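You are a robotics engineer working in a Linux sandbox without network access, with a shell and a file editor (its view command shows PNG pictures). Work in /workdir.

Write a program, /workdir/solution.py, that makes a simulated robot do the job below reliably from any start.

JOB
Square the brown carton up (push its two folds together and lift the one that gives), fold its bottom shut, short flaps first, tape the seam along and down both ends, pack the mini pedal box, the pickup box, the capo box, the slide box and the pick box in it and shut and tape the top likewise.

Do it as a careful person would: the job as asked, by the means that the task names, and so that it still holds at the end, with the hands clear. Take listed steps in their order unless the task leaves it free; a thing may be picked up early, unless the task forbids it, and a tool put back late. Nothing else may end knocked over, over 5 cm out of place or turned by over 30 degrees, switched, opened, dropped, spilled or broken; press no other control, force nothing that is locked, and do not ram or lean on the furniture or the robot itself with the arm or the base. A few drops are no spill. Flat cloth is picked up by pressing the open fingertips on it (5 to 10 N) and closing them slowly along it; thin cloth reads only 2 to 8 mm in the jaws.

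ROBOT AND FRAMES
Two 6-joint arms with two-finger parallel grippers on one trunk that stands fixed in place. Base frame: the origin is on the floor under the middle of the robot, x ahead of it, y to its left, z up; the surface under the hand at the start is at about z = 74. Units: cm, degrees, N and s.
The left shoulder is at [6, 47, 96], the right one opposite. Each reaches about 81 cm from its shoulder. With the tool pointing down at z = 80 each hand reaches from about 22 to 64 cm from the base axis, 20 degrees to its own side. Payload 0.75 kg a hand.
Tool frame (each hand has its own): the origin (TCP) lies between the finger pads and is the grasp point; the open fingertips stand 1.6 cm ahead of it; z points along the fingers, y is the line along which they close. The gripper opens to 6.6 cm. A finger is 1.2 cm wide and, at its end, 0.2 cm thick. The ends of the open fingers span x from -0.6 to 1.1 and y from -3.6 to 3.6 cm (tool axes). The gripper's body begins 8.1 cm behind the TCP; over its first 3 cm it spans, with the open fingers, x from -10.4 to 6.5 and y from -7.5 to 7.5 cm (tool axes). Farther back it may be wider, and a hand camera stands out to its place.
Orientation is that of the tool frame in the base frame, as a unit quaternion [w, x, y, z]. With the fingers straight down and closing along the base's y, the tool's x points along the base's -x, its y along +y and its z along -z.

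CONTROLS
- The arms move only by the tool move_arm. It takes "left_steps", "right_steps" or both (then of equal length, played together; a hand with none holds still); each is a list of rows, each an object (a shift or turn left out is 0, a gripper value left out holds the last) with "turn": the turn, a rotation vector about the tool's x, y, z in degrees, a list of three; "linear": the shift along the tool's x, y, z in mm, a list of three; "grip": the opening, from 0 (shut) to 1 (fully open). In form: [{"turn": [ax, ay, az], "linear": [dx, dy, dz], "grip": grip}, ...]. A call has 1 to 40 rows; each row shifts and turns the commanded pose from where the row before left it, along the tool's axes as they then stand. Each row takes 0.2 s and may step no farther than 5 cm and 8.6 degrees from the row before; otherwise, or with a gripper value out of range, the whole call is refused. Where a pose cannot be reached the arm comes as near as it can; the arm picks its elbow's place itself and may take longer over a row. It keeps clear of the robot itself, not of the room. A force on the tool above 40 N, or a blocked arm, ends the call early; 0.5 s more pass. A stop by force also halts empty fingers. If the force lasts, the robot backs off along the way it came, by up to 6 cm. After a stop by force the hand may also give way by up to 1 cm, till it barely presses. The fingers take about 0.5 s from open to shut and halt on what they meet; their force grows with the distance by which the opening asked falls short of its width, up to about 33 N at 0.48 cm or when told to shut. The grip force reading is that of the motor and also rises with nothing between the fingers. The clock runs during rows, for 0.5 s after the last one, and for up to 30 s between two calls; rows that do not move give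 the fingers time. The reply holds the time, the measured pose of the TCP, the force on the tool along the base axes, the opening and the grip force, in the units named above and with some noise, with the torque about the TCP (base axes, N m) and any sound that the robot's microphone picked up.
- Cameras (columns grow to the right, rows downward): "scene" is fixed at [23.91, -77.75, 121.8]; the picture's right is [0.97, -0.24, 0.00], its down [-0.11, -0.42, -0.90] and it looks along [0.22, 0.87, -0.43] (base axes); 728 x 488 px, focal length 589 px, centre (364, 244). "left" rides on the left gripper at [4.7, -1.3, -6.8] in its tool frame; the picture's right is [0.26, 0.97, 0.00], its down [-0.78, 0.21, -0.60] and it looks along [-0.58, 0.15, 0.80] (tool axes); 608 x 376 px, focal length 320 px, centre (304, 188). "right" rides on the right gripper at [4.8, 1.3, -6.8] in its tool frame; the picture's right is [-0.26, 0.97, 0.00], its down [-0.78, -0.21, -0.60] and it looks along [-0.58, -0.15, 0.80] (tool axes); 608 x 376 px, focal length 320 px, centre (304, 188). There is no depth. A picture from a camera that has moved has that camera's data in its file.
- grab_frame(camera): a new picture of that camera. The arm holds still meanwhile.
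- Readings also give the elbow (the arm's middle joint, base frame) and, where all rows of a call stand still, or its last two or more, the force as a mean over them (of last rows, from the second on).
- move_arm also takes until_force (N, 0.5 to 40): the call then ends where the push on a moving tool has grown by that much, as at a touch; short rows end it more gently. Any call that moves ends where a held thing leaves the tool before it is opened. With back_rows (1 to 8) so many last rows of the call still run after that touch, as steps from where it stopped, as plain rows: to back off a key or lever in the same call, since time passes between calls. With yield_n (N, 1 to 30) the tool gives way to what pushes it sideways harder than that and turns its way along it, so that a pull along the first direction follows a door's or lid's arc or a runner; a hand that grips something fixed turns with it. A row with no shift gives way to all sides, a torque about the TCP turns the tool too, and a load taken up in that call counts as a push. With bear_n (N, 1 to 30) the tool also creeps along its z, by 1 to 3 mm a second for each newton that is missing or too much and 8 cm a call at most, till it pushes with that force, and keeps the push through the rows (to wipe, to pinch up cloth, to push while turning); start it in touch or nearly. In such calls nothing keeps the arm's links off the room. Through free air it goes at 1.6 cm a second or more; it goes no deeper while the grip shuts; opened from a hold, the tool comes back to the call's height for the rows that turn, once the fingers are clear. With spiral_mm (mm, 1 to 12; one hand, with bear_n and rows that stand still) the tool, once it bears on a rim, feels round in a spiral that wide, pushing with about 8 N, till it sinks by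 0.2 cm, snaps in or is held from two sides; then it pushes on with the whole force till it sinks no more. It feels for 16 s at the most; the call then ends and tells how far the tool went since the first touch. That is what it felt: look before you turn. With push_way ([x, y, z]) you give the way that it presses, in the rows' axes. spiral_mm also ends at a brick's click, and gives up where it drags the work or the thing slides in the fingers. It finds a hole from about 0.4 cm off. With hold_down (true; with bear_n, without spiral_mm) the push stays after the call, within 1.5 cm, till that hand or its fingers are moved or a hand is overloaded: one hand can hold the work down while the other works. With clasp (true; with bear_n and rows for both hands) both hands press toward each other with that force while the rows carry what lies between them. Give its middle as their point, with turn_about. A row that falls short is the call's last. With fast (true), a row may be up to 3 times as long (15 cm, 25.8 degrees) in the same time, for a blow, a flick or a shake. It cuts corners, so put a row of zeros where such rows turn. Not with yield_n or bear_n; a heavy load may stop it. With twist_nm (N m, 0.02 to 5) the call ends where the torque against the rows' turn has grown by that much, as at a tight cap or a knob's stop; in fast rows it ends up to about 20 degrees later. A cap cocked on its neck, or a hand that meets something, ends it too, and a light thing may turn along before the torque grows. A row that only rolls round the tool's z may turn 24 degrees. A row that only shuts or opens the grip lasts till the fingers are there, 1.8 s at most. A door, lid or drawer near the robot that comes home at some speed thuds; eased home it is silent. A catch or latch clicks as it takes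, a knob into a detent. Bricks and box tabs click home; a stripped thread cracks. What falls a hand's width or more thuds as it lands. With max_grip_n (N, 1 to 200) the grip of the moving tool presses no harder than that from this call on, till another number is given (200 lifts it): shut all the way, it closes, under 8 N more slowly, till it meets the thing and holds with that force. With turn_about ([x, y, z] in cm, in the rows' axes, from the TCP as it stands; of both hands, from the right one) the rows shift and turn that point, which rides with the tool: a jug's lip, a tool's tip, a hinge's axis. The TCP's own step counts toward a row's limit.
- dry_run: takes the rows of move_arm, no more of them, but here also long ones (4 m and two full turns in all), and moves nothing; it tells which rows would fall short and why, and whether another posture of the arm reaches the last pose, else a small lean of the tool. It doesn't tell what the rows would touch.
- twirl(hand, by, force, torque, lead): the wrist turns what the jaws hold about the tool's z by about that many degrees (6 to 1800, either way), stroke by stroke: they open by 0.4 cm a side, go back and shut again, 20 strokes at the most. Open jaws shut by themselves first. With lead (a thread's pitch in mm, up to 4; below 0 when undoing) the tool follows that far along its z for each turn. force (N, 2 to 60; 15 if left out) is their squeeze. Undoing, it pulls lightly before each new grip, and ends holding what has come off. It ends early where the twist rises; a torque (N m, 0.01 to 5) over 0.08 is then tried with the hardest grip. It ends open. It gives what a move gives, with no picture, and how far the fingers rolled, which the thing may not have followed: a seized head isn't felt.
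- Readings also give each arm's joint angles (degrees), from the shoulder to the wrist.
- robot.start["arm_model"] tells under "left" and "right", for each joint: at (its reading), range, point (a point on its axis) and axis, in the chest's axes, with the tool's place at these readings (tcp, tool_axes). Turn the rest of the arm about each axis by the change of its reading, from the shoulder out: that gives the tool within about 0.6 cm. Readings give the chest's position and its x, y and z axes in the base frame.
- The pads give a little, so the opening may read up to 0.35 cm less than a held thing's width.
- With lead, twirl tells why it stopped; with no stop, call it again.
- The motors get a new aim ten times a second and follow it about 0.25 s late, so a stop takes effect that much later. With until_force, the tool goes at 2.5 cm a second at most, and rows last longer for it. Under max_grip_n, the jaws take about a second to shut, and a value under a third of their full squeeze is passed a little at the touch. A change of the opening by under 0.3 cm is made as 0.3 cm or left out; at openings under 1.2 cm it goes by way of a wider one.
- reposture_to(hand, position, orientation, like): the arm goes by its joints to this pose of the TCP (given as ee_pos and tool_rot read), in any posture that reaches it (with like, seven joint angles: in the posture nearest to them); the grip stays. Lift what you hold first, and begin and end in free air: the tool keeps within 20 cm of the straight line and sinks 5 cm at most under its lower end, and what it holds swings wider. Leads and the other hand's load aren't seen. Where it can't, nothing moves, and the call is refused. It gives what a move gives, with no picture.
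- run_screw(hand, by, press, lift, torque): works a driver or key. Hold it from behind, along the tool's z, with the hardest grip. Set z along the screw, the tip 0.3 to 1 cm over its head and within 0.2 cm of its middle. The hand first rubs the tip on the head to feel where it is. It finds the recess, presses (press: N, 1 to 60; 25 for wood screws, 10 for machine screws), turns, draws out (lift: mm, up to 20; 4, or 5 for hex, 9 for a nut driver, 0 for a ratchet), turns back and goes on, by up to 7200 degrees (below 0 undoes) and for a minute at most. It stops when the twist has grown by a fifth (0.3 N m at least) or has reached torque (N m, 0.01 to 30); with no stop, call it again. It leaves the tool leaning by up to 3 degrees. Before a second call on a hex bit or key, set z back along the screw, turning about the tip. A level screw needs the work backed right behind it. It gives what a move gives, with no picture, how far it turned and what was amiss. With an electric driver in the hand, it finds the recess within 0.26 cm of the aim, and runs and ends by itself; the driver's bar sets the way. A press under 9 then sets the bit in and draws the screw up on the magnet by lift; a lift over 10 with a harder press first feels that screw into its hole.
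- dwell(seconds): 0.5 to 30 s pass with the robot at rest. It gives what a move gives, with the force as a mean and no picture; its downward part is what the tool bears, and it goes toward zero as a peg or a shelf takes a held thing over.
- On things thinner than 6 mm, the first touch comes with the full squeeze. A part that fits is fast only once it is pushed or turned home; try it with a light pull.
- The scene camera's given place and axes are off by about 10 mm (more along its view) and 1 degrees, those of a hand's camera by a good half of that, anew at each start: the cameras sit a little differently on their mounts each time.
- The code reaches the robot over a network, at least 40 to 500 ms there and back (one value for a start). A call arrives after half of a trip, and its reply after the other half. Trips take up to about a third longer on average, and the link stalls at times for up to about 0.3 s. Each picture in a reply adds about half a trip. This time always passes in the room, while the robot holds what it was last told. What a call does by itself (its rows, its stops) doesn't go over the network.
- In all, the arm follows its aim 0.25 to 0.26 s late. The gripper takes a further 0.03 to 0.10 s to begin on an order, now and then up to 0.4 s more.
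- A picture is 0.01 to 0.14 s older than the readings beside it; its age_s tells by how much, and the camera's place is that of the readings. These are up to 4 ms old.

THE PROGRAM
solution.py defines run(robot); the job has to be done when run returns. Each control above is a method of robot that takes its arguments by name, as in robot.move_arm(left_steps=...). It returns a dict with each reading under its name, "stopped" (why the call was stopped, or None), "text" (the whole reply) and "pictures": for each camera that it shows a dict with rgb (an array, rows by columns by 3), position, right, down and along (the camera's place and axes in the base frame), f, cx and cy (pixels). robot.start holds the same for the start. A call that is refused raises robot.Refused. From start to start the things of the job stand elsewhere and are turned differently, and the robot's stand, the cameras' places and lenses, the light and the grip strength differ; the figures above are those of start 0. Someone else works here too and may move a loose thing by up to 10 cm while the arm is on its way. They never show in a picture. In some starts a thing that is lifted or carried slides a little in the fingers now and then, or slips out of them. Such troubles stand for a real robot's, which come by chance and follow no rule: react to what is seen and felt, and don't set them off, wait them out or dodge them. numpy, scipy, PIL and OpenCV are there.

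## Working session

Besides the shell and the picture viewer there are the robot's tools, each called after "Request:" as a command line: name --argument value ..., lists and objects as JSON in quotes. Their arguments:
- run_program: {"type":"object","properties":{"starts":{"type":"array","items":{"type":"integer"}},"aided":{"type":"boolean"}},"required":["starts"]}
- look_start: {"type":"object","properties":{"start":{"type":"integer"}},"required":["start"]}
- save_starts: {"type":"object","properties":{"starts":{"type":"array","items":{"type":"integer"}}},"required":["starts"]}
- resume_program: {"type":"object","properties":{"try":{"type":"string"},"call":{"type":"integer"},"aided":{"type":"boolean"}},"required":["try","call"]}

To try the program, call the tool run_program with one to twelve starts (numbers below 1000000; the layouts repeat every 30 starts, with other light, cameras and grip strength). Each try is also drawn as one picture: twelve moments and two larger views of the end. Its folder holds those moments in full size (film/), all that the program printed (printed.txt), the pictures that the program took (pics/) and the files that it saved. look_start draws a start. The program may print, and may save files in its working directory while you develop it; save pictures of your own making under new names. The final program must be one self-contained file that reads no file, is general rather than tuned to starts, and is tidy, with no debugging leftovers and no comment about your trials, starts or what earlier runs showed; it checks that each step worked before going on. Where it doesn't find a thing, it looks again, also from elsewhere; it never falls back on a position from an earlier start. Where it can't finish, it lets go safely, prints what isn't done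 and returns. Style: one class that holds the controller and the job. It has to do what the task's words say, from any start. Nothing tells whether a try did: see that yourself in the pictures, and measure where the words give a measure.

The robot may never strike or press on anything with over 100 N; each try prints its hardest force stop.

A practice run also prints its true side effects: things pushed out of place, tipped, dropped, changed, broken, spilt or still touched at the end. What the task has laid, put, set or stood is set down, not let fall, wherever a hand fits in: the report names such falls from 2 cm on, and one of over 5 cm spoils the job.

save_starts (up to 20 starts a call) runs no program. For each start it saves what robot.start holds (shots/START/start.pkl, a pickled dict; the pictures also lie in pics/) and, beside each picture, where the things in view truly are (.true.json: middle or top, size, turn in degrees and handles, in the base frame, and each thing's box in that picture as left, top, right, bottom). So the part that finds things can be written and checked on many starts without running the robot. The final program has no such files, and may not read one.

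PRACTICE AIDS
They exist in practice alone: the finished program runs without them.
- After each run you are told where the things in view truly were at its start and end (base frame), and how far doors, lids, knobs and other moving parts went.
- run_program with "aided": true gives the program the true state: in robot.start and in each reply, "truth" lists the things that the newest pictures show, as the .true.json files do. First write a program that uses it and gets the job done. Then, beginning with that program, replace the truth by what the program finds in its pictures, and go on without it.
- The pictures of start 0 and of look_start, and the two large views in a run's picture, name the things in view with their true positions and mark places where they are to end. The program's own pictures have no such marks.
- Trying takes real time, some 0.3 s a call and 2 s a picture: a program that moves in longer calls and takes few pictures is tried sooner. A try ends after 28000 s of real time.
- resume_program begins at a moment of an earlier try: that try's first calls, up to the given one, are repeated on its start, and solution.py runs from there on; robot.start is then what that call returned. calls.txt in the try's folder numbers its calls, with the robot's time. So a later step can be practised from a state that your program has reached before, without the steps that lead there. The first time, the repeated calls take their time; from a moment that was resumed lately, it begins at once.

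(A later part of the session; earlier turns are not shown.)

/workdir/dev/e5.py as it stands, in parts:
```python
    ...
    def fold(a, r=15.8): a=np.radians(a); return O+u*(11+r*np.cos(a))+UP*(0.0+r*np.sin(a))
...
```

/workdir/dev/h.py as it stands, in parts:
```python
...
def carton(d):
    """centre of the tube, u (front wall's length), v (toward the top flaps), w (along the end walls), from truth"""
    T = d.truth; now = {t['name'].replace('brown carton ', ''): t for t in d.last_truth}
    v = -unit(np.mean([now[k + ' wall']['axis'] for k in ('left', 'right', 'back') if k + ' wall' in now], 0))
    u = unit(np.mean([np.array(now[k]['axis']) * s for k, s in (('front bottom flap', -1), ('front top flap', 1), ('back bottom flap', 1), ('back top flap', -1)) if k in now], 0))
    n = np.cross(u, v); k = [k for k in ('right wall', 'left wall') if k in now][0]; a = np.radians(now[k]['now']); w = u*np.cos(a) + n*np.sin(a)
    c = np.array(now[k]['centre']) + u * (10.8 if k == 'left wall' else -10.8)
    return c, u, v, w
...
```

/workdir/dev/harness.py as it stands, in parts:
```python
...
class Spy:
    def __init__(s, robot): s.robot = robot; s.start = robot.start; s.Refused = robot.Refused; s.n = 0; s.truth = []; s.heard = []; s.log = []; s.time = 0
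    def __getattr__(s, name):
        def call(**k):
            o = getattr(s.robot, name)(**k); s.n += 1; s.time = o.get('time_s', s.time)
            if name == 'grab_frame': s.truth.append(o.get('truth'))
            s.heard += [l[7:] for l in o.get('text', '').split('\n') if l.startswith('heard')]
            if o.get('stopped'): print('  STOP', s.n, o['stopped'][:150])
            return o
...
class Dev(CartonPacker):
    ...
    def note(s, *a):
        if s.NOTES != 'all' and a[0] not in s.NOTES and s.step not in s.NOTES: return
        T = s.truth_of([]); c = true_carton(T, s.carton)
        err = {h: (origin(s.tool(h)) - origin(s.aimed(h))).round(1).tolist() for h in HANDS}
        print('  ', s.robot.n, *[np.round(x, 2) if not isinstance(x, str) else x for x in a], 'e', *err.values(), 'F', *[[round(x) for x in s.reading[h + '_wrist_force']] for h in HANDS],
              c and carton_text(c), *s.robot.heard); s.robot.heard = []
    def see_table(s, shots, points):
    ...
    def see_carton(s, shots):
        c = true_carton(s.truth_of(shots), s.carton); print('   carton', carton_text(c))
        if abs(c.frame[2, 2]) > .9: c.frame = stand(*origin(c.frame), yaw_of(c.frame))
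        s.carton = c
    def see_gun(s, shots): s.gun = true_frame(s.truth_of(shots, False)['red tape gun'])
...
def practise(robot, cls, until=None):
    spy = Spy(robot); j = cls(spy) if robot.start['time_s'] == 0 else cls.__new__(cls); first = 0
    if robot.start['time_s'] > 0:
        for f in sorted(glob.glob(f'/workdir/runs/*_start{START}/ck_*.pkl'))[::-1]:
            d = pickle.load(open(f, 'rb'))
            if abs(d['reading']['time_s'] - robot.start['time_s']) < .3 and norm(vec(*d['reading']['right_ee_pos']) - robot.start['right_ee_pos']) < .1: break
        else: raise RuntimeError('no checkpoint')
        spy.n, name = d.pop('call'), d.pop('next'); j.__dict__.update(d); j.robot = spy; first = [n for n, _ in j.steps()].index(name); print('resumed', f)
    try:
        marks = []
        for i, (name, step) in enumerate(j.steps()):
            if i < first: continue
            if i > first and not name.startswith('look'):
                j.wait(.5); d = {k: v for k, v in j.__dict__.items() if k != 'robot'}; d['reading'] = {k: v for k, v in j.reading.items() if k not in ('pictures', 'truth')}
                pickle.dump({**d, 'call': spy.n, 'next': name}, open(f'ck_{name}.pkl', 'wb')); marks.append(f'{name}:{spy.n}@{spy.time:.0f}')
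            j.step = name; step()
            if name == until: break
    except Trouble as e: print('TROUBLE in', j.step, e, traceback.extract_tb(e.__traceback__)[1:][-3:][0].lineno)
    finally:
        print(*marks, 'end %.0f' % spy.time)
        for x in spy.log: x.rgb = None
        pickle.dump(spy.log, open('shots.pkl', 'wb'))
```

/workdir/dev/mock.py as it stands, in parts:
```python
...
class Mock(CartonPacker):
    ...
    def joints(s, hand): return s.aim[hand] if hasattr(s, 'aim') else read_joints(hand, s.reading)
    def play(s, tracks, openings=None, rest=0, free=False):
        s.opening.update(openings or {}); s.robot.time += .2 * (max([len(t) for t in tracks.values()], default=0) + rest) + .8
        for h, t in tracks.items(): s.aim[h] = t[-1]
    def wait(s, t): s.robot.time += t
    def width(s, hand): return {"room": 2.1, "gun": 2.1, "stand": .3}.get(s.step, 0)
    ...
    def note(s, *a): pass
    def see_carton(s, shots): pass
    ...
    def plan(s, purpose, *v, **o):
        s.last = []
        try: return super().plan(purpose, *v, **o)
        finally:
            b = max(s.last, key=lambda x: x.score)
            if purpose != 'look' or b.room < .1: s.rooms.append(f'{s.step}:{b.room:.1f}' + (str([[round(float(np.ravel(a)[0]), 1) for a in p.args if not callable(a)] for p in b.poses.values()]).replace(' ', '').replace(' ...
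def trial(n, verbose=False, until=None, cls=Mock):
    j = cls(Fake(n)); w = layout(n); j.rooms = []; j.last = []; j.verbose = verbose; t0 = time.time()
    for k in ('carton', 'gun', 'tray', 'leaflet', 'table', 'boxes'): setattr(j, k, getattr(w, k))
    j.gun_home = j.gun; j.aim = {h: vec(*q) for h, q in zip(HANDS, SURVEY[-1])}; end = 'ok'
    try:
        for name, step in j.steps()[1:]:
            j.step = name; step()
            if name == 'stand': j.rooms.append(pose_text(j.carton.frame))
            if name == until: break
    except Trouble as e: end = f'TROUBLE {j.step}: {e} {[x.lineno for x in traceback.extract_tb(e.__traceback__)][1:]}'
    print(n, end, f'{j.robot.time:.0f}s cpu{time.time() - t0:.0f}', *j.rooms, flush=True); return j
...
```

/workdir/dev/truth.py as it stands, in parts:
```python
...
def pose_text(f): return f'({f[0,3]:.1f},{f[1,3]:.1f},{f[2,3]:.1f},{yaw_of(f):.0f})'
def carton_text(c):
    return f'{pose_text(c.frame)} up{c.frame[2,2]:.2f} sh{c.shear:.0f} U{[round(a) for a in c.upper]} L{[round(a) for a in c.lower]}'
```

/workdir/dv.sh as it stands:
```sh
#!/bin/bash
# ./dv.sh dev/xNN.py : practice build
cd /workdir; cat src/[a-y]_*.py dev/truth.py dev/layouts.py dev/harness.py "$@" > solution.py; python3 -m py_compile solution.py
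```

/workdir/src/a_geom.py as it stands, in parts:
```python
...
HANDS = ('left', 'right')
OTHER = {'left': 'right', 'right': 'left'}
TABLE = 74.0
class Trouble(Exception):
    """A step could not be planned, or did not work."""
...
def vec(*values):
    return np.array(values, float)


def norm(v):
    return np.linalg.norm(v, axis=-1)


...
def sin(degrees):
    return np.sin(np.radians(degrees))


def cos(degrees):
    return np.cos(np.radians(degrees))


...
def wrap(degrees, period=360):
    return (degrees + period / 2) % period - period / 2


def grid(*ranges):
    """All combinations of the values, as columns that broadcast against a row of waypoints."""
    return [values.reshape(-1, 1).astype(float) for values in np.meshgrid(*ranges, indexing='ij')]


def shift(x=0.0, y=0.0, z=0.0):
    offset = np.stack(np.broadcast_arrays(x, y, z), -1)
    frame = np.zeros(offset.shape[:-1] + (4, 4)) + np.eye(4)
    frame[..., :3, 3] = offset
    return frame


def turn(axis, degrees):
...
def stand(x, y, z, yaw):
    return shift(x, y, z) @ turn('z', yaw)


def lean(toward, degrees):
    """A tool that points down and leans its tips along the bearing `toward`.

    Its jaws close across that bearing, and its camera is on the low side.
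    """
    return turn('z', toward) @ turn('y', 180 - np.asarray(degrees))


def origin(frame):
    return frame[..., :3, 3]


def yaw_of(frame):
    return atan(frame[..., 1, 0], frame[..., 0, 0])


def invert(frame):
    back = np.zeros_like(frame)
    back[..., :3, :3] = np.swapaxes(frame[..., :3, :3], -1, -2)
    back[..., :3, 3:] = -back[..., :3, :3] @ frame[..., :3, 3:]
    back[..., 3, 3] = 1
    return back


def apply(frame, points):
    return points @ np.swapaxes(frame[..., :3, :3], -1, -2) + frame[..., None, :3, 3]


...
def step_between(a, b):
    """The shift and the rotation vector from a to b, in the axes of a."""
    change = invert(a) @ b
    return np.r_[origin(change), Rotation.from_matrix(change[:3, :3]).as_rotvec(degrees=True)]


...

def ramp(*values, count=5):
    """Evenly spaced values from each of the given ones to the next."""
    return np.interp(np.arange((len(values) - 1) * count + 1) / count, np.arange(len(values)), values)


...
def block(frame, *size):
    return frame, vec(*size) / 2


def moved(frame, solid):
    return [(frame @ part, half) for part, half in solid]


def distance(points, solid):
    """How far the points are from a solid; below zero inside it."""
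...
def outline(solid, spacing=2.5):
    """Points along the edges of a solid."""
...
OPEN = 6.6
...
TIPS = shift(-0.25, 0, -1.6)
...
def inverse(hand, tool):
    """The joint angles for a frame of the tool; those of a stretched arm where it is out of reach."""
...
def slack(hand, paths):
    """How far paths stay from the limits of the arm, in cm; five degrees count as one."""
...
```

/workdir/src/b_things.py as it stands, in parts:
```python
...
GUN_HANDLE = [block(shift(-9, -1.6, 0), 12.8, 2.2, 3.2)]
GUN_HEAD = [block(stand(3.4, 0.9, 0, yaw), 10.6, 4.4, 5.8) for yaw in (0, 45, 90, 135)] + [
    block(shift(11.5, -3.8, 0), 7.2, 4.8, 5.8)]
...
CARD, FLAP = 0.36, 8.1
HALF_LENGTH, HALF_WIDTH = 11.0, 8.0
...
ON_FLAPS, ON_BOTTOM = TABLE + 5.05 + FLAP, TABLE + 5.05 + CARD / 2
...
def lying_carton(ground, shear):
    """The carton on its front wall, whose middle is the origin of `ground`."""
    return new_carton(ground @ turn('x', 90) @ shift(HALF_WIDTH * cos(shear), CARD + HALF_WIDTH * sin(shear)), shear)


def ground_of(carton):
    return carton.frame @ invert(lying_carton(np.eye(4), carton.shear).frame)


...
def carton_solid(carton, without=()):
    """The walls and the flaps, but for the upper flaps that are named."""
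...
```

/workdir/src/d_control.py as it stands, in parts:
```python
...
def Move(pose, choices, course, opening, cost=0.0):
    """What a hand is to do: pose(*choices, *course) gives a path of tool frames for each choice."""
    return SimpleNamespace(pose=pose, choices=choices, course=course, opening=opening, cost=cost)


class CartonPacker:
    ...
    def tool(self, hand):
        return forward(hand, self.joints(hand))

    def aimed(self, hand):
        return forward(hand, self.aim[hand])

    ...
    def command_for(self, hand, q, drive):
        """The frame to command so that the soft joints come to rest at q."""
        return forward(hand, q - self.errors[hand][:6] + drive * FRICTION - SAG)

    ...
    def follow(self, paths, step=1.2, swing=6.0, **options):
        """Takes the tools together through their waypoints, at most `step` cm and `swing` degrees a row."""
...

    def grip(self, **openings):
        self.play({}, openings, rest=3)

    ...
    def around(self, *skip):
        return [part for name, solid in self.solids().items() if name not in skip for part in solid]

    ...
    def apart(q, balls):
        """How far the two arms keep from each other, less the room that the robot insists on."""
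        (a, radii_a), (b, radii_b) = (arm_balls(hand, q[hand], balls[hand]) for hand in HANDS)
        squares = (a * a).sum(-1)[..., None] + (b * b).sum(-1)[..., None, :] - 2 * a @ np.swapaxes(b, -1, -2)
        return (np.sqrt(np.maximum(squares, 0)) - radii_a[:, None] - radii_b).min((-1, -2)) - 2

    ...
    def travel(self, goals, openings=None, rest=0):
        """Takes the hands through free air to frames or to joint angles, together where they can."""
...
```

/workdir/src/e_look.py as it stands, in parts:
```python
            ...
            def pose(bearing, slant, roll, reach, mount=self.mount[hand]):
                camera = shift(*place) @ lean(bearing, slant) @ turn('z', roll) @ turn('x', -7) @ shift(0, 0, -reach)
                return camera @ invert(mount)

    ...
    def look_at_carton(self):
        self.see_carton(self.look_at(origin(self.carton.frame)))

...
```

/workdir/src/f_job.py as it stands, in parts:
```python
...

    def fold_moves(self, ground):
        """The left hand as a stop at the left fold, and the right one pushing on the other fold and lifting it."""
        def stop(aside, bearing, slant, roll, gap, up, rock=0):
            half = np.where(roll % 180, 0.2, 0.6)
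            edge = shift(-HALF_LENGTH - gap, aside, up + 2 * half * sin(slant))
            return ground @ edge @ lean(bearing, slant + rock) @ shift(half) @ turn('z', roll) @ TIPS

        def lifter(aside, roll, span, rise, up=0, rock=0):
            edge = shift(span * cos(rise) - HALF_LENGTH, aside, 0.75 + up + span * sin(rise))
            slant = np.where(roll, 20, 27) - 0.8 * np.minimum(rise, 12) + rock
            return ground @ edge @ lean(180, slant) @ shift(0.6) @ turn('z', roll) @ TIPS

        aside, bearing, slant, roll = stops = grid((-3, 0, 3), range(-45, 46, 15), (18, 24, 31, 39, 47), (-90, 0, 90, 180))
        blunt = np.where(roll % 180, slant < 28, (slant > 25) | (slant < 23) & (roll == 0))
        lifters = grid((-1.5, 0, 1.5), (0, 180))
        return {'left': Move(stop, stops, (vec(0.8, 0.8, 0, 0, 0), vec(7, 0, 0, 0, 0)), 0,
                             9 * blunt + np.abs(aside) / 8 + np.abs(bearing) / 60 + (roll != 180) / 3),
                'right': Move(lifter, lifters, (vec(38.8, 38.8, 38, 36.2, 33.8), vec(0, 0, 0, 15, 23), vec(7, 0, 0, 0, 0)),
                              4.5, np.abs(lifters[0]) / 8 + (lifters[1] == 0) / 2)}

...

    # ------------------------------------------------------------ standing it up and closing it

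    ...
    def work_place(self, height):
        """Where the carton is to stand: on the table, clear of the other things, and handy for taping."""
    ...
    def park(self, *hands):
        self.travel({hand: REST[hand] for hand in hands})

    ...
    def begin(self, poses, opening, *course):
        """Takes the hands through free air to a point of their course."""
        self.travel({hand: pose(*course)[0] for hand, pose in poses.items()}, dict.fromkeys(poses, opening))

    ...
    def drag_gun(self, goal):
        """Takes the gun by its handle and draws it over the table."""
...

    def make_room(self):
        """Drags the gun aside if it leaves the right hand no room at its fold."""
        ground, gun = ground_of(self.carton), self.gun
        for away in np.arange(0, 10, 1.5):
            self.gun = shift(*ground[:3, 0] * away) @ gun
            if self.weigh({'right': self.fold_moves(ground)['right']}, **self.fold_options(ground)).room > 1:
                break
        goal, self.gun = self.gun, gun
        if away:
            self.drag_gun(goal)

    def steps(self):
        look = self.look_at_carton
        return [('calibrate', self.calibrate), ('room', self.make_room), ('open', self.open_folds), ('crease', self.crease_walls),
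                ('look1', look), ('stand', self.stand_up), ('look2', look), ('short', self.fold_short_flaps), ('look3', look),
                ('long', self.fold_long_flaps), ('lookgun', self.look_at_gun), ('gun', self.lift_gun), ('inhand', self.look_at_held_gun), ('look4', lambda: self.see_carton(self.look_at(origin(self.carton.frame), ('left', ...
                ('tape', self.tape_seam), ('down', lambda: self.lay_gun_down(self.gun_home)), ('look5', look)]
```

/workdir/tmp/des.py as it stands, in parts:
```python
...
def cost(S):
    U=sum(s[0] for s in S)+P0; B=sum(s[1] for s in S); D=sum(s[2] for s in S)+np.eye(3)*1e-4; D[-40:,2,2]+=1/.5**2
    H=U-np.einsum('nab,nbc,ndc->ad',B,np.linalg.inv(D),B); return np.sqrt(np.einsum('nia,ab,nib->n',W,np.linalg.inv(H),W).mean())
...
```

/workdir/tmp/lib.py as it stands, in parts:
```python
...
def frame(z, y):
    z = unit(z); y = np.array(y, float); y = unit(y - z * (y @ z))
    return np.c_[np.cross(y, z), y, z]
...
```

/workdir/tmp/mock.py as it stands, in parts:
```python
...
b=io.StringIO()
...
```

```bash
cd /workdir; python3 - <<'EOF'
import re
p='src/a_geom.py'; s=open(p).read()
s=s.replace('''def ramp(*values, count=5):''','''def glide(start, goal, share):
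    """A level frame at a share of the way from one to another."""
    x, y, z = (start[k, 3] + (goal[k, 3] - start[k, 3]) * share for k in range(3))
    return stand(x, y, z, yaw_of(start) + wrap(yaw_of(goal) - yaw_of(start)) * share)


def ramp(*values, count=5):''')
open(p,'w').write(s)

p='src/d_control.py'; s=open(p).read()
s=s.replace('''    def grip(self, **openings):''','''    def settle(self, *hands, within=0.08):
        """Nudges the hands till the readings show them where they are aimed."""
        for _ in range(4):
            goals = {hand: [self.aim[hand]] for hand in hands if norm(origin(self.tool(hand) - self.aimed(hand))) > within}
            self.note('settle', *[origin(self.tool(hand) - self.aimed(hand)) for hand in hands])
            if not goals:
                return
            for hand in goals:
                self.aim[hand] = self.joints(hand)
                self.command[hand] = self.command_for(hand, self.aim[hand], self.drive[hand])
            self.play(goals, rest=1)

    def grip(self, **openings):''')
open(p,'w').write(s)

p='src/f_job.py'; s=open(p).read()
a=s.index('    def fold_moves'); b=s.index('    # ------------------------------------------------------------ standing it up')
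s=s[:a]+'''    def squaring_place(self):
        """Where the flat carton is to lie, so that the left hand finds room between it and the boxes."""
        grounds = stand(min(37, self.leaflet[0, 3] - 16), np.arange(-10, -30.0, -1), TABLE, -90)
        points = outline(carton_solid(lying_carton(np.eye(4), 2)) + [block(shift(-17.5, 0, 4), 13, 12, 4)])
        room = distance(apply(grounds, points), self.around('table', 'platform', 'carton', 'gun', 'handle', 'leaflet')).min(-1)
        return grounds[np.argmax(np.minimum(room, 0.7) - np.arange(len(room)) / 1000)]

    def make_room(self):
        """Drags the gun aside if it is in the way of the flat carton, or of the right hand at its fold."""
        goal, flat = self.squaring_place(), carton_solid(lying_carton(np.eye(4), 2))
        swept = moved(glide(ground_of(self.carton), goal, ramp(0.2, 1)), flat) + moved(goal, [block(shift(29, 0, 3), 8, 8, 6)])
        guns = shift(0, -np.arange(0, 25.0))[:, None] @ self.gun
        room = distance(apply(guns, outline(GUN_HEAD + GUN_HANDLE)), swept).min((1, 2))
        away = np.argmax(np.minimum(room, 2.5) - np.arange(len(room)) / 1000)
        if away > 1:
            self.drag_gun(guns[away, 0])

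    def slide_carton(self, goal):
        """Presses two fingertips on the flat carton and draws it over the table."""
        start = ground_of(self.carton)

        def press(bearing, slant, roll, share, up):
            tips = glide(start, goal, share) @ shift(3, 0, 1.2 + 0.6 * sin(slant) + up)
            return tips @ lean(bearing, slant) @ turn('z', roll) @ TIPS

        _, slant, _ = choices = grid(range(0, 360, 30), (0, 12, 24, 36), (0, 180))
        move = Move(press, choices, (vec(0, 0, 0.5, 1, 1), vec(6, 0, 0, 0, 6)), OPEN, slant / 40)
        (hand, press), = self.plan('slide the carton', *[{hand: move} for hand in HANDS], skip=('carton',), touch=('table',)).items()
        self.park(OTHER[hand])
        self.begin({hand: press}, OPEN, 0, 6)
        self.follow({hand: press(0, vec(1, -0.7))}, rest=1)
        self.note('press', hand)
        self.follow({hand: press(ramp(0, 1), -0.7)}, swing=2, rest=1)
        self.note('slid')
        self.follow({hand: press(1, 6)}, step=2.5, free=True)
        self.carton = lying_carton(goal, 2)

    def place_flat_carton(self):
        goal = self.squaring_place()
        for _ in range(3):
            off = step_between(ground_of(self.carton), goal)
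            if norm(off[:2]) < 2 and abs(off[5]) < 5:
                break
            self.slide_carton(goal)
            self.look_at_carton()

    def square_up(self, height=0.0, squeeze=1.1, full=True):
        """Pushes the two folds together, lifts the right one, and carries it so far over that the walls stay upright.

        The folds give only to the very edges of the fingertips, set level with their creases.
        """
        ground, opening = ground_of(self.carton), 4.0

        def stop(aside, slant, roll, gap, up):
            edge = ground @ shift(-HALF_LENGTH - gap, aside, up + 0.4 * sin(slant))
            return edge @ lean(0, slant) @ shift(0.2) @ turn('z', roll) @ TIPS

        def lifter(aside, roll, shear, gap=0, up=0, sink=0):
            side = 2 * HALF_WIDTH - sink
            edge = ground @ shift(HALF_LENGTH + side * cos(shear) + gap, aside, CARD + side * sin(shear) + height + up)
            return edge @ lean(180, 16) @ shift(-opening / 2) @ turn('z', roll) @ TIPS

        stops, lifters = grid((-2, 0, 2), (40, 44), (-90, 90)), grid((-1, 0, 1), (-90, 90))
        shears = vec(2, 2, 45, 82, 82, 105, 135)
        moves = {'left': Move(stop, stops, (vec(1, 0, 0, 0, 3, 12, 14), vec(6, 0, 0, 0, 6, 12, 16)), 0,
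                              np.abs(stops[0]) / 4 - stops[1] / 20),
                 'right': Move(lifter, lifters, (shears, vec(1, 0, 0, 0, 0, 0, 0), vec(6, 0, 0, 0, 0, 0, 0)), opening,
                               np.abs(lifters[0]) / 4)}
        poses = self.plan('square the carton up', moves, touch=('table', 'carton'), carton=carton_solid(lying_carton(ground, shears)))
        stop, lifter = poses['left'], poses['right']

        def span():
            """How far the two fingertips' edges are apart."""
            edges = [self.tool(hand) @ invert(pose[0]) @ ground @ edge for hand, pose, edge in (
                ('left', stop(0, 0), shift(-HALF_LENGTH, 0, 0.27)), ('right', lifter(0), shift(27, 0, CARD + height)))]
            self.note('edges', *[origin(invert(ground) @ edge)[::2] for edge in edges])
            return norm(origin(edges[0] - edges[1]))

        self.travel({'left': stop(1.5, 6)[0], 'right': lifter(2, 1.5, 6)[0]}, {'left': 0, 'right': opening})
        self.follow({'left': stop(1.5, 0.5), 'right': lifter(2, 1.5)})
        self.follow({'left': stop(0.7, 0.5), 'right': lifter(2, 0.7)}, step=0.4, rest=1)
        self.settle(*HANDS)
        self.follow({'left': stop(0.5, -0.4)}, step=0.5)
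        self.follow({'left': stop(-squeeze, -0.4), 'right': lifter(2, -squeeze)}, step=0.4, rest=1)
        flat = span()
        self.follow({'left': stop(-ramp(squeeze, 0.5), -0.4), 'right': lifter(ramp(2, 30), -ramp(squeeze, 0.5))}, step=0.6, rest=1)
        opened = span() < flat - 0.6
        self.note('opened', opened)
        if opened and full:
            shears = ramp(30, 56, 82, count=6)
            self.follow({'left': stop(-0.2, -0.3), 'right': lifter(shears, 0, 0, 0.7)})
            self.note('upright')
            self.follow({'left': stop(vec(1, 3, 12, 14), vec(0.5, 6, 12, 16))}, step=2.5, free=True)
            self.note('left gone')
            self.follow({'right': lifter(ramp(82, 138, count=12), 0, 0, 0.7)})
            self.note('over')
            self.wait(10)
            self.follow({'right': lifter(ramp(138, 84, count=12), 0, 0, ramp(0.7, 0, count=12))}, step=1.5)
            self.follow({'right': lifter(84, vec(1, 2), vec(1.5, 6))}, step=2, free=True)
            self.carton = lying_carton(ground, 82)
            return True
        self.follow({'left': stop(vec(-0.3, -0.2, 1), vec(-0.3, -0.3, 0.3)), 'right': lifter(vec(15, 3, 3), vec(-0.3, -0.2, 1))})
        self.follow({'left': stop(1, 6), 'right': lifter(3, 1, 6)}, step=2.5, free=True)
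        return opened

'''+s[b:]
a=s.index('    def make_room(self):\n        """Drags the gun aside if it leaves'); b=s.index('    def steps(self)')
s=s[:a]+s[b:]
s=s.replace("('open', self.open_folds), ('crease', self.crease_walls),","('place', self.place_flat_carton), ('square', self.square_up),")
open(p,'w').write(s)

p='dev/harness.py'; s=open(p).read()
s=s.replace("s.log = []; s.time = 0","s.log = []; s.time = 0; s.moves = []")
s=s.replace("            if name == 'grab_frame': s.truth","            if name != 'grab_frame': s.moves.append((s.n, name, k, {a: b for a, b in o.items() if a not in ('pictures', 'truth')}))\n            if name == 'grab_frame': s.truth")
s=s.replace("        pickle.dump(spy.log, open('shots.pkl', 'wb'))","        pickle.dump(spy.log, open('shots.pkl', 'wb')); pickle.dump(({a: b for a, b in robot.start.items() if a not in ('pictures', 'truth')}, spy.moves, j.errors), open('moves.pkl', 'wb'))")
s=s.replace("""        if s.NOTES != 'all' and a[0] not in s.NOTES and s.step not in s.NOTES: return
""","""        if a[0] in ('settle', 'edges'): print(s.robot.n, a[0], *[str(np.round(x, 2).tolist()) for x in a[1:]], file=open('log.txt', 'a')); return
        if s.NOTES != 'all' and a[0] not in s.NOTES and s.step not in s.NOTES: return
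""")
s=s.replace("*s.robot.heard); s.robot.heard = []","*s.robot.heard, file=open('log.txt', 'a')); s.robot.heard = []")
s=s.replace("print('   carton', carton_text(c))","print('   carton', carton_text(c), file=open('log.txt', 'a'))")
s=s.replace("        if abs(c.frame[2, 2]) > .9: c.frame = stand(*origin(c.frame), yaw_of(c.frame))","        if abs(c.frame[2, 2]) > .9: c.frame = stand(*origin(c.frame), yaw_of(c.frame))\n        else: g = ground_of(c); c.frame = lying_carton(stand(g[0, 3], g[1, 3], TABLE, yaw_of(g)), c.shear).frame")
open(p,'w').write(s)
p='dev/mock.py'; s=open(p).read()
s=s.replace("    def wait(s, t)","    def settle(s, *a, **k): pass\n    def wait(s, t)")
open(p,'w').write(s)
EOF
OMP_NUM_THREADS=1 python3 dev/mock.py -v u=stand 0 3 5 9 10 12 18 20 21 26 8 16 2>&1 | cut -c1-330
```

```text
0 TROUBLE stand: there is no room to stand the carton up [506, 39, 236] 57s cpu4 room:2.0[[0,0,180]] place:2.0[[0,0,0]] square:1.9[[0,40,-90],[0,90]] stand:-8.6[[0,3,0,50,14,0]] {r:platform@0b52=-8.6 r:table@1b26=-3.9}
3 TROUBLE stand: there is no room to stand the carton up [506, 39, 236] 56s cpu4 room:2.0[[0,0,180]] place:2.0[[0,0,0]] square:2.0[[0,44,-90],[0,90]] stand:-8.6[[0,3,0,50,14,0]] {r:platform@0b52=-8.6 r:table@1b26=-3.9}
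5 TROUBLE stand: there is no room to stand the carton up [506, 39, 236] 57s cpu4 room:2.0[[0,0,180]] place:2.0[[0,0,0]] square:1.9[[0,40,-90],[0,90]] stand:-8.6[[0,3,0,50,14,0]] {r:platform@0b52=-8.6 r:table@1b26=-3.9}
9 TROUBLE stand: there is no room to stand the carton up [506, 39, 236] 58s cpu4 room:2.0[[0,0,180]] place:2.0[[0,0,0]] square:1.9[[0,40,-90],[0,90]] stand:-8.6[[0,3,0,50,14,0]] {r:platform@0b52=-8.6 r:table@1b26=-3.9}
10 TROUBLE stand: there is no room to stand the carton up [506, 39, 236] 59s cpu4 room:2.0[[0,0,180]] place:2.0[[0,0,0]] square:1.8[[0,40,-90],[0,90]] stand:-8.6[[0,3,0,50,14,0]] {r:platform@0b52=-8.6 r:table@1b26=-3.9}
12 TROUBLE stand: there is no room to stand the carton up [506, 39, 236] 54s cpu4 room:2.0[[0,0,180]] place:2.0[[0,0,0]] square:1.7[[0,40,-90],[0,90]] stand:-8.6[[0,3,0,50,14,0]] {r:platform@0b52=-8.6 r:table@1b26=-3.9}
18 TROUBLE square: the left arm cannot follow its path [444, 113] 30s cpu0 place:2.0[[0,0,0]] square:0.2[[-2,44,90],[0,90]] {l:slack@1[-60,68,45,-40,33,147]=0.2}
20 TROUBLE stand: there is no room to stand the carton up [506, 39, 236] 57s cpu4 room:2.0[[0,0,180]] place:2.0[[0,0,0]] square:0.8[[0,40,-90],[0,90]] stand:-8.6[[0,3,0,50,14,0]] {r:platform@0b52=-8.6 r:table@1b26=-3.9}
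21 TROUBLE stand: there is no room to stand the carton up [506, 39, 236] 58s cpu3 room:2.0[[0,0,180]] place:2.0[[0,0,0]] square:2.0[[0,44,-90],[0,90]] stand:-9.0[[0,3,0,50,14,0]] {r:platform@1b54=-9.0 r:table@1b26=-3.9}
26 TROUBLE stand: there is no room to stand the carton up [506, 39, 236] 57s cpu4 room:2.0[[0,0,180]] place:2.0[[0,0,0]] square:2.0[[0,44,-90],[0,90]] stand:-8.6[[0,3,0,50,14,0]] {r:platform@0b52=-8.6 r:table@1b26=-3.9}
8 TROUBLE stand: there is no room to stand the carton up [506, 39, 236] 57s cpu4 room:2.0[[0,0,180]] place:2.0[[0,0,0]] square:2.0[[0,44,-90],[0,90]] stand:-9.2[[0,3,0,50,14,0]] {r:platform@1b53=-9.2 r:table@1b26=-3.9}
16 TROUBLE stand: there is no room to stand the carton up [506, 39, 236] 57s cpu3 room:2.0[[0,0,180]] place:2.0[[0,0,0]] square:1.8[[0,40,-90],[0,90]] stand:-9.0[[0,3,0,50,14,0]] {r:platform@1b54=-9.0 r:table@1b26=-3.9}
```

```bash
cd /workdir; cat > tmp/m1.py <<'EOF'
import sys; sys.argv=['x']
src=open('/workdir/dev/mock.py').read().split("if __name__")[0]; exec(src)
j=trial(0,True,'stand'); b=j.last[-1]; m=b.moves['right']
P=m.pose(*m.choices,*m.course); sl=slack('right',P); print(np.sort(sl)[::-1][:10], m.cost.min(), pose_text(j.carton.frame), pose_text(j.work_place(ON_FLAPS)))
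i=np.argmax(sl); print([c[i] for c in m.choices]); print(inverse('right',P[i]).round()); print(origin(P[i]))
EOF
python3 tmp/m1.py
```

```text
0 TROUBLE stand: there is no room to stand the carton up [506, 39, 236] 57s cpu4 room:2.0[[0,0,180]] place:2.0[[0,0,0]] square:1.9[[0,40,-90],[0,90]] stand:-8.6[[0,3,0,50,14,0]] {r:platform@0b52=-8.6 r:table@1b26=-3.9}
[4.  4.  4.  3.9 3.9 3.9 3.8 3.8 3.7 3.7] 0.2 (37.0,-18.0,74.6,-90) (40.0,-14.0,87.1,-40)
[array([-1.]), array([3.]), array([0.]), array([10.]), array([14.]), array([0.])]
[[102.  45. 133. -67.  77.  86.]
 [ 87.  49. 135. -84.  76.  92.]
 [ 87.  37. 140. -82.  76.  84.]
 [ 82.  17. 142. -79.  69.  63.]
 [ 78.  12. 120. -52.  78.  38.]
 [ 69.  15.  99. -33.  91.  27.]
 [ 60.  18.  83. -17.  99.  28.]
 [ 52.  16.  79.  -1.  98.  37.]
 [ 48.  14.  82.   8.  91.  50.]
 [ 49.  18.  77.   9.  89.  70.]
 [ 50.  22.  70.  10.  88.  89.]
 [ 50.  22.  75.  10.  83.  88.]
 [ 48.  22.  62.  10.  96.  89.]]
[[ 19.6 -24.8  78.2]
 [ 26.3 -26.   76.5]
 [ 26.4 -26.   81.4]
 [ 27.5 -25.5  86.9]
 [ 27.1 -21.9  92. ]
 [ 28.1 -19.   96.3]
 [ 29.6 -17.2  99.4]
 [ 30.8 -16.5 100.9]
 [ 31.2 -15.1 101. ]
 [ 32.  -12.  101. ]
 [ 33.6  -9.2 101. ]
 [ 33.6  -9.2  98. ]
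 [ 34.5 -10.  104.9]]
```

```bash
cd /workdir; python3 - <<'EOF'
p='src/f_job.py'; s=open(p).read()
s=s.replace("opened = span() < flat - 0.6","opened = span() < max(flat, 37.5) - 0.6")
a=s.index('    def squaring_place'); b=s.index('    def make_room')
s=s[:a]+'''    def squaring_place(self):
        """Where the flat carton is to lie, so that the left hand finds room between it and the boxes."""
        x, y, yaw = grid(range(30, 40), range(-28, -7), range(-110, -69, 5))
        grounds = stand(x, y, TABLE, yaw)
        points = outline(carton_solid(lying_carton(np.eye(4), 2))[::3] + [block(shift(8), 38, 26.4, 0)], 4)
        hand = outline([block(shift(-21, 0, 4), 6, 8, 4), block(shift(-16, 0, 6), 4, 4, 6)], 2)
        room = distance(apply(grounds, np.vstack([points, hand])), self.around('table', 'carton', 'gun', 'handle')).min((1, 2))
        reach = np.maximum(*[slack('left', grounds @ shift(-12) @ lean(0, 42) @ turn('z', roll) @ TIPS) for roll in (90, -90)])
        cost = np.hypot(x - 38, y + 11) + np.abs(yaw + 90) / 3
        return grounds[np.argmax(20 * np.minimum(room, 1) + 20 * np.minimum(reach, 1.2) - cost[:, 0]), 0]

'''+s[b:]
s=s.replace("outline(carton_solid(lying_carton(np.eye(4), 2))[::3] + [block(shift(8), 38, 26.4, 0)], 4)","outline([block(shift(8, 0, 1), 39, 28, 0)], 3)")
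open(p,'w').write(s)
p='dev/mock.py'; s=open(p).read()
s=s.replace("if name == 'stand': j.rooms.append(pose_text(j.carton.frame))","if name in ('stand', 'place'): j.rooms.append(pose_text(j.carton.frame))")
open(p,'w').write(s)
EOF
OMP_NUM_THREADS=1 python3 dev/mock.py u=stand 2>&1 | cut -c1-230
```

```text
0 ok 102s cpu4 room:2.0 place:2.0 (38.0,-20.0,74.6,-90) square:1.9 stand:1.7 (40.0,-14.0,87.1,-40)
1 ok 89s cpu4 place:2.0 (38.0,-19.0,74.6,-90) square:2.0 stand:1.7 (40.0,-14.0,87.1,-40)
2 ok 88s cpu4 place:2.0 (38.0,-19.0,74.6,-90) square:2.0 stand:1.7 (37.0,-14.0,87.1,-40)
3 ok 100s cpu4 room:2.0 place:2.0 (38.0,-19.0,74.6,-90) square:2.0 stand:1.7 (37.0,-14.0,87.1,-40)
4 ok 90s cpu4 place:2.0 (38.0,-19.0,74.6,-90) square:2.0 stand:1.7 (38.0,-14.0,87.1,-40)
5 ok 102s cpu4 room:2.0 place:2.0 (38.0,-20.0,74.6,-90) square:2.0 stand:1.7 (37.0,-14.0,87.1,-40)
6 ok 102s cpu4 room:2.0 place:2.0 (38.0,-27.0,74.6,-90) square:2.0 stand:1.7 (37.0,-14.0,87.1,-40)
7 ok 101s cpu4 room:2.0 place:2.0 (38.0,-21.0,74.6,-90) square:2.0 stand:1.7 (38.0,-14.0,87.1,-40)
8 ok 103s cpu4 room:2.0 place:2.0 (36.0,-19.0,74.6,-90) square:2.0 stand:1.7 (35.0,-19.0,87.1,-55)
9 ok 103s cpu4 room:2.0 place:2.0 (36.0,-28.0,74.6,-90) square:1.8 stand:1.7 (37.0,-14.0,87.1,-40)
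10 ok 104s cpu4 room:2.0 place:2.0 (38.0,-24.0,74.6,-90) square:1.7 stand:1.7 (37.0,-14.0,87.1,-40)
11 ok 89s cpu4 place:2.0 (38.0,-19.0,74.6,-90) square:2.0 stand:1.7 (37.0,-14.0,87.1,-40)
12 ok 92s cpu4 place:2.0 (34.0,-33.0,74.6,-90) square:1.9 stand:1.7 (37.0,-16.0,87.1,-40)
13 ok 102s cpu4 room:2.0 place:2.0 (38.0,-20.0,74.6,-90) square:1.8 stand:1.7 (36.0,-14.0,87.1,-45)
14 ok 90s cpu4 place:2.0 (38.0,-19.0,74.6,-90) square:2.0 stand:1.7 (37.0,-14.0,87.1,-40)
15 ok 101s cpu4 room:2.0 place:2.0 (37.0,-19.0,74.6,-90) square:1.7 stand:1.7 (39.0,-14.0,87.1,-40)
16 ok 102s cpu4 room:2.0 place:2.0 (37.0,-24.0,74.6,-90) square:1.8 stand:1.7 (35.0,-19.0,87.1,-55)
17 ok 101s cpu4 room:2.0 place:2.0 (38.0,-19.0,74.6,-90) square:2.0 stand:1.7 (37.0,-14.0,87.1,-40)
18 ok 88s cpu4 place:2.0 (34.0,-35.0,74.6,-90) square:1.6 stand:1.7 (36.0,-22.0,87.1,-40)
19 ok 88s cpu4 place:2.0 (38.0,-19.0,74.6,-90) square:2.0 stand:1.7 (39.0,-14.0,87.1,-40)
20 ok 101s cpu4 room:2.0 place:2.0 (38.0,-25.0,74.6,-90) square:1.0 stand:1.7 (40.0,-14.0,87.1,-40)
21 ok 102s cpu4 room:2.0 place:2.0 (37.0,-19.0,74.6,-90) square:2.0 stand:1.7 (35.0,-19.0,87.1,-55)
22 ok 90s cpu4 place:2.0 (34.0,-24.0,74.6,-90) square:1.9 stand:1.7 (37.0,-14.0,87.1,-40)
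23 ok 89s cpu4 place:2.0 (36.0,-20.0,74.6,-90) square:1.9 stand:1.7 (35.0,-19.0,87.1,-55)
24 ok 104s cpu4 room:2.0 place:2.0 (38.0,-21.0,74.6,-90) square:1.9 stand:1.7 (37.0,-14.0,87.1,-40)
25 ok 101s cpu4 room:2.0 place:2.0 (38.0,-26.0,74.6,-90) square:1.9 stand:1.7 (37.0,-14.0,87.1,-40)
26 ok 102s cpu4 room:2.0 place:2.0 (38.0,-19.0,74.6,-90) square:2.0 stand:1.7 (37.0,-14.0,87.1,-40)
27 ok 93s cpu4 place:2.0 (39.4,-18.9,74.6,-80) square:2.0 stand:1.7 (39.0,-14.0,87.1,-40)
28 ok 98s cpu4 room:2.0 place:2.0 (38.0,-26.0,74.6,-90) square:1.9 stand:1.7 (37.0,-15.0,87.1,-40)
29 ok 100s cpu4 room:2.0 place:2.0 (38.0,-19.0,74.6,-90) square:2.0 stand:1.7 (37.0,-14.0,87.1,-40)
```

```bash
cd /workdir; cat > dev/x3.py <<'EOF'
class X(Dev):
    NOTES = 'all'
    def trials(s):
        for h in (0, -.2, .2, -.4):
            s.see_carton([]); s.note('TRIAL', h)
            try: s.square_up(h, 1.1, False)
            except Trouble as e: s.note('trouble', str(e)); s.follow({hand: shift(0, 0, 6) @ s.tool(hand) for hand in HANDS}, free=True)
        s.see_carton([])
    def square(s):
        for h in (0, -.2, .2):
            if s.square_up(h): return
            s.see_carton([])
        raise Trouble('no pop')
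    def steps(s):
        L = super().steps(); return L[:3] + [('trials', s.trials), ('square', s.square)] + L[4:]
def run(robot): practise(robot, X)
EOF
./dv.sh dev/x3.py
```

```text
(no output)
```

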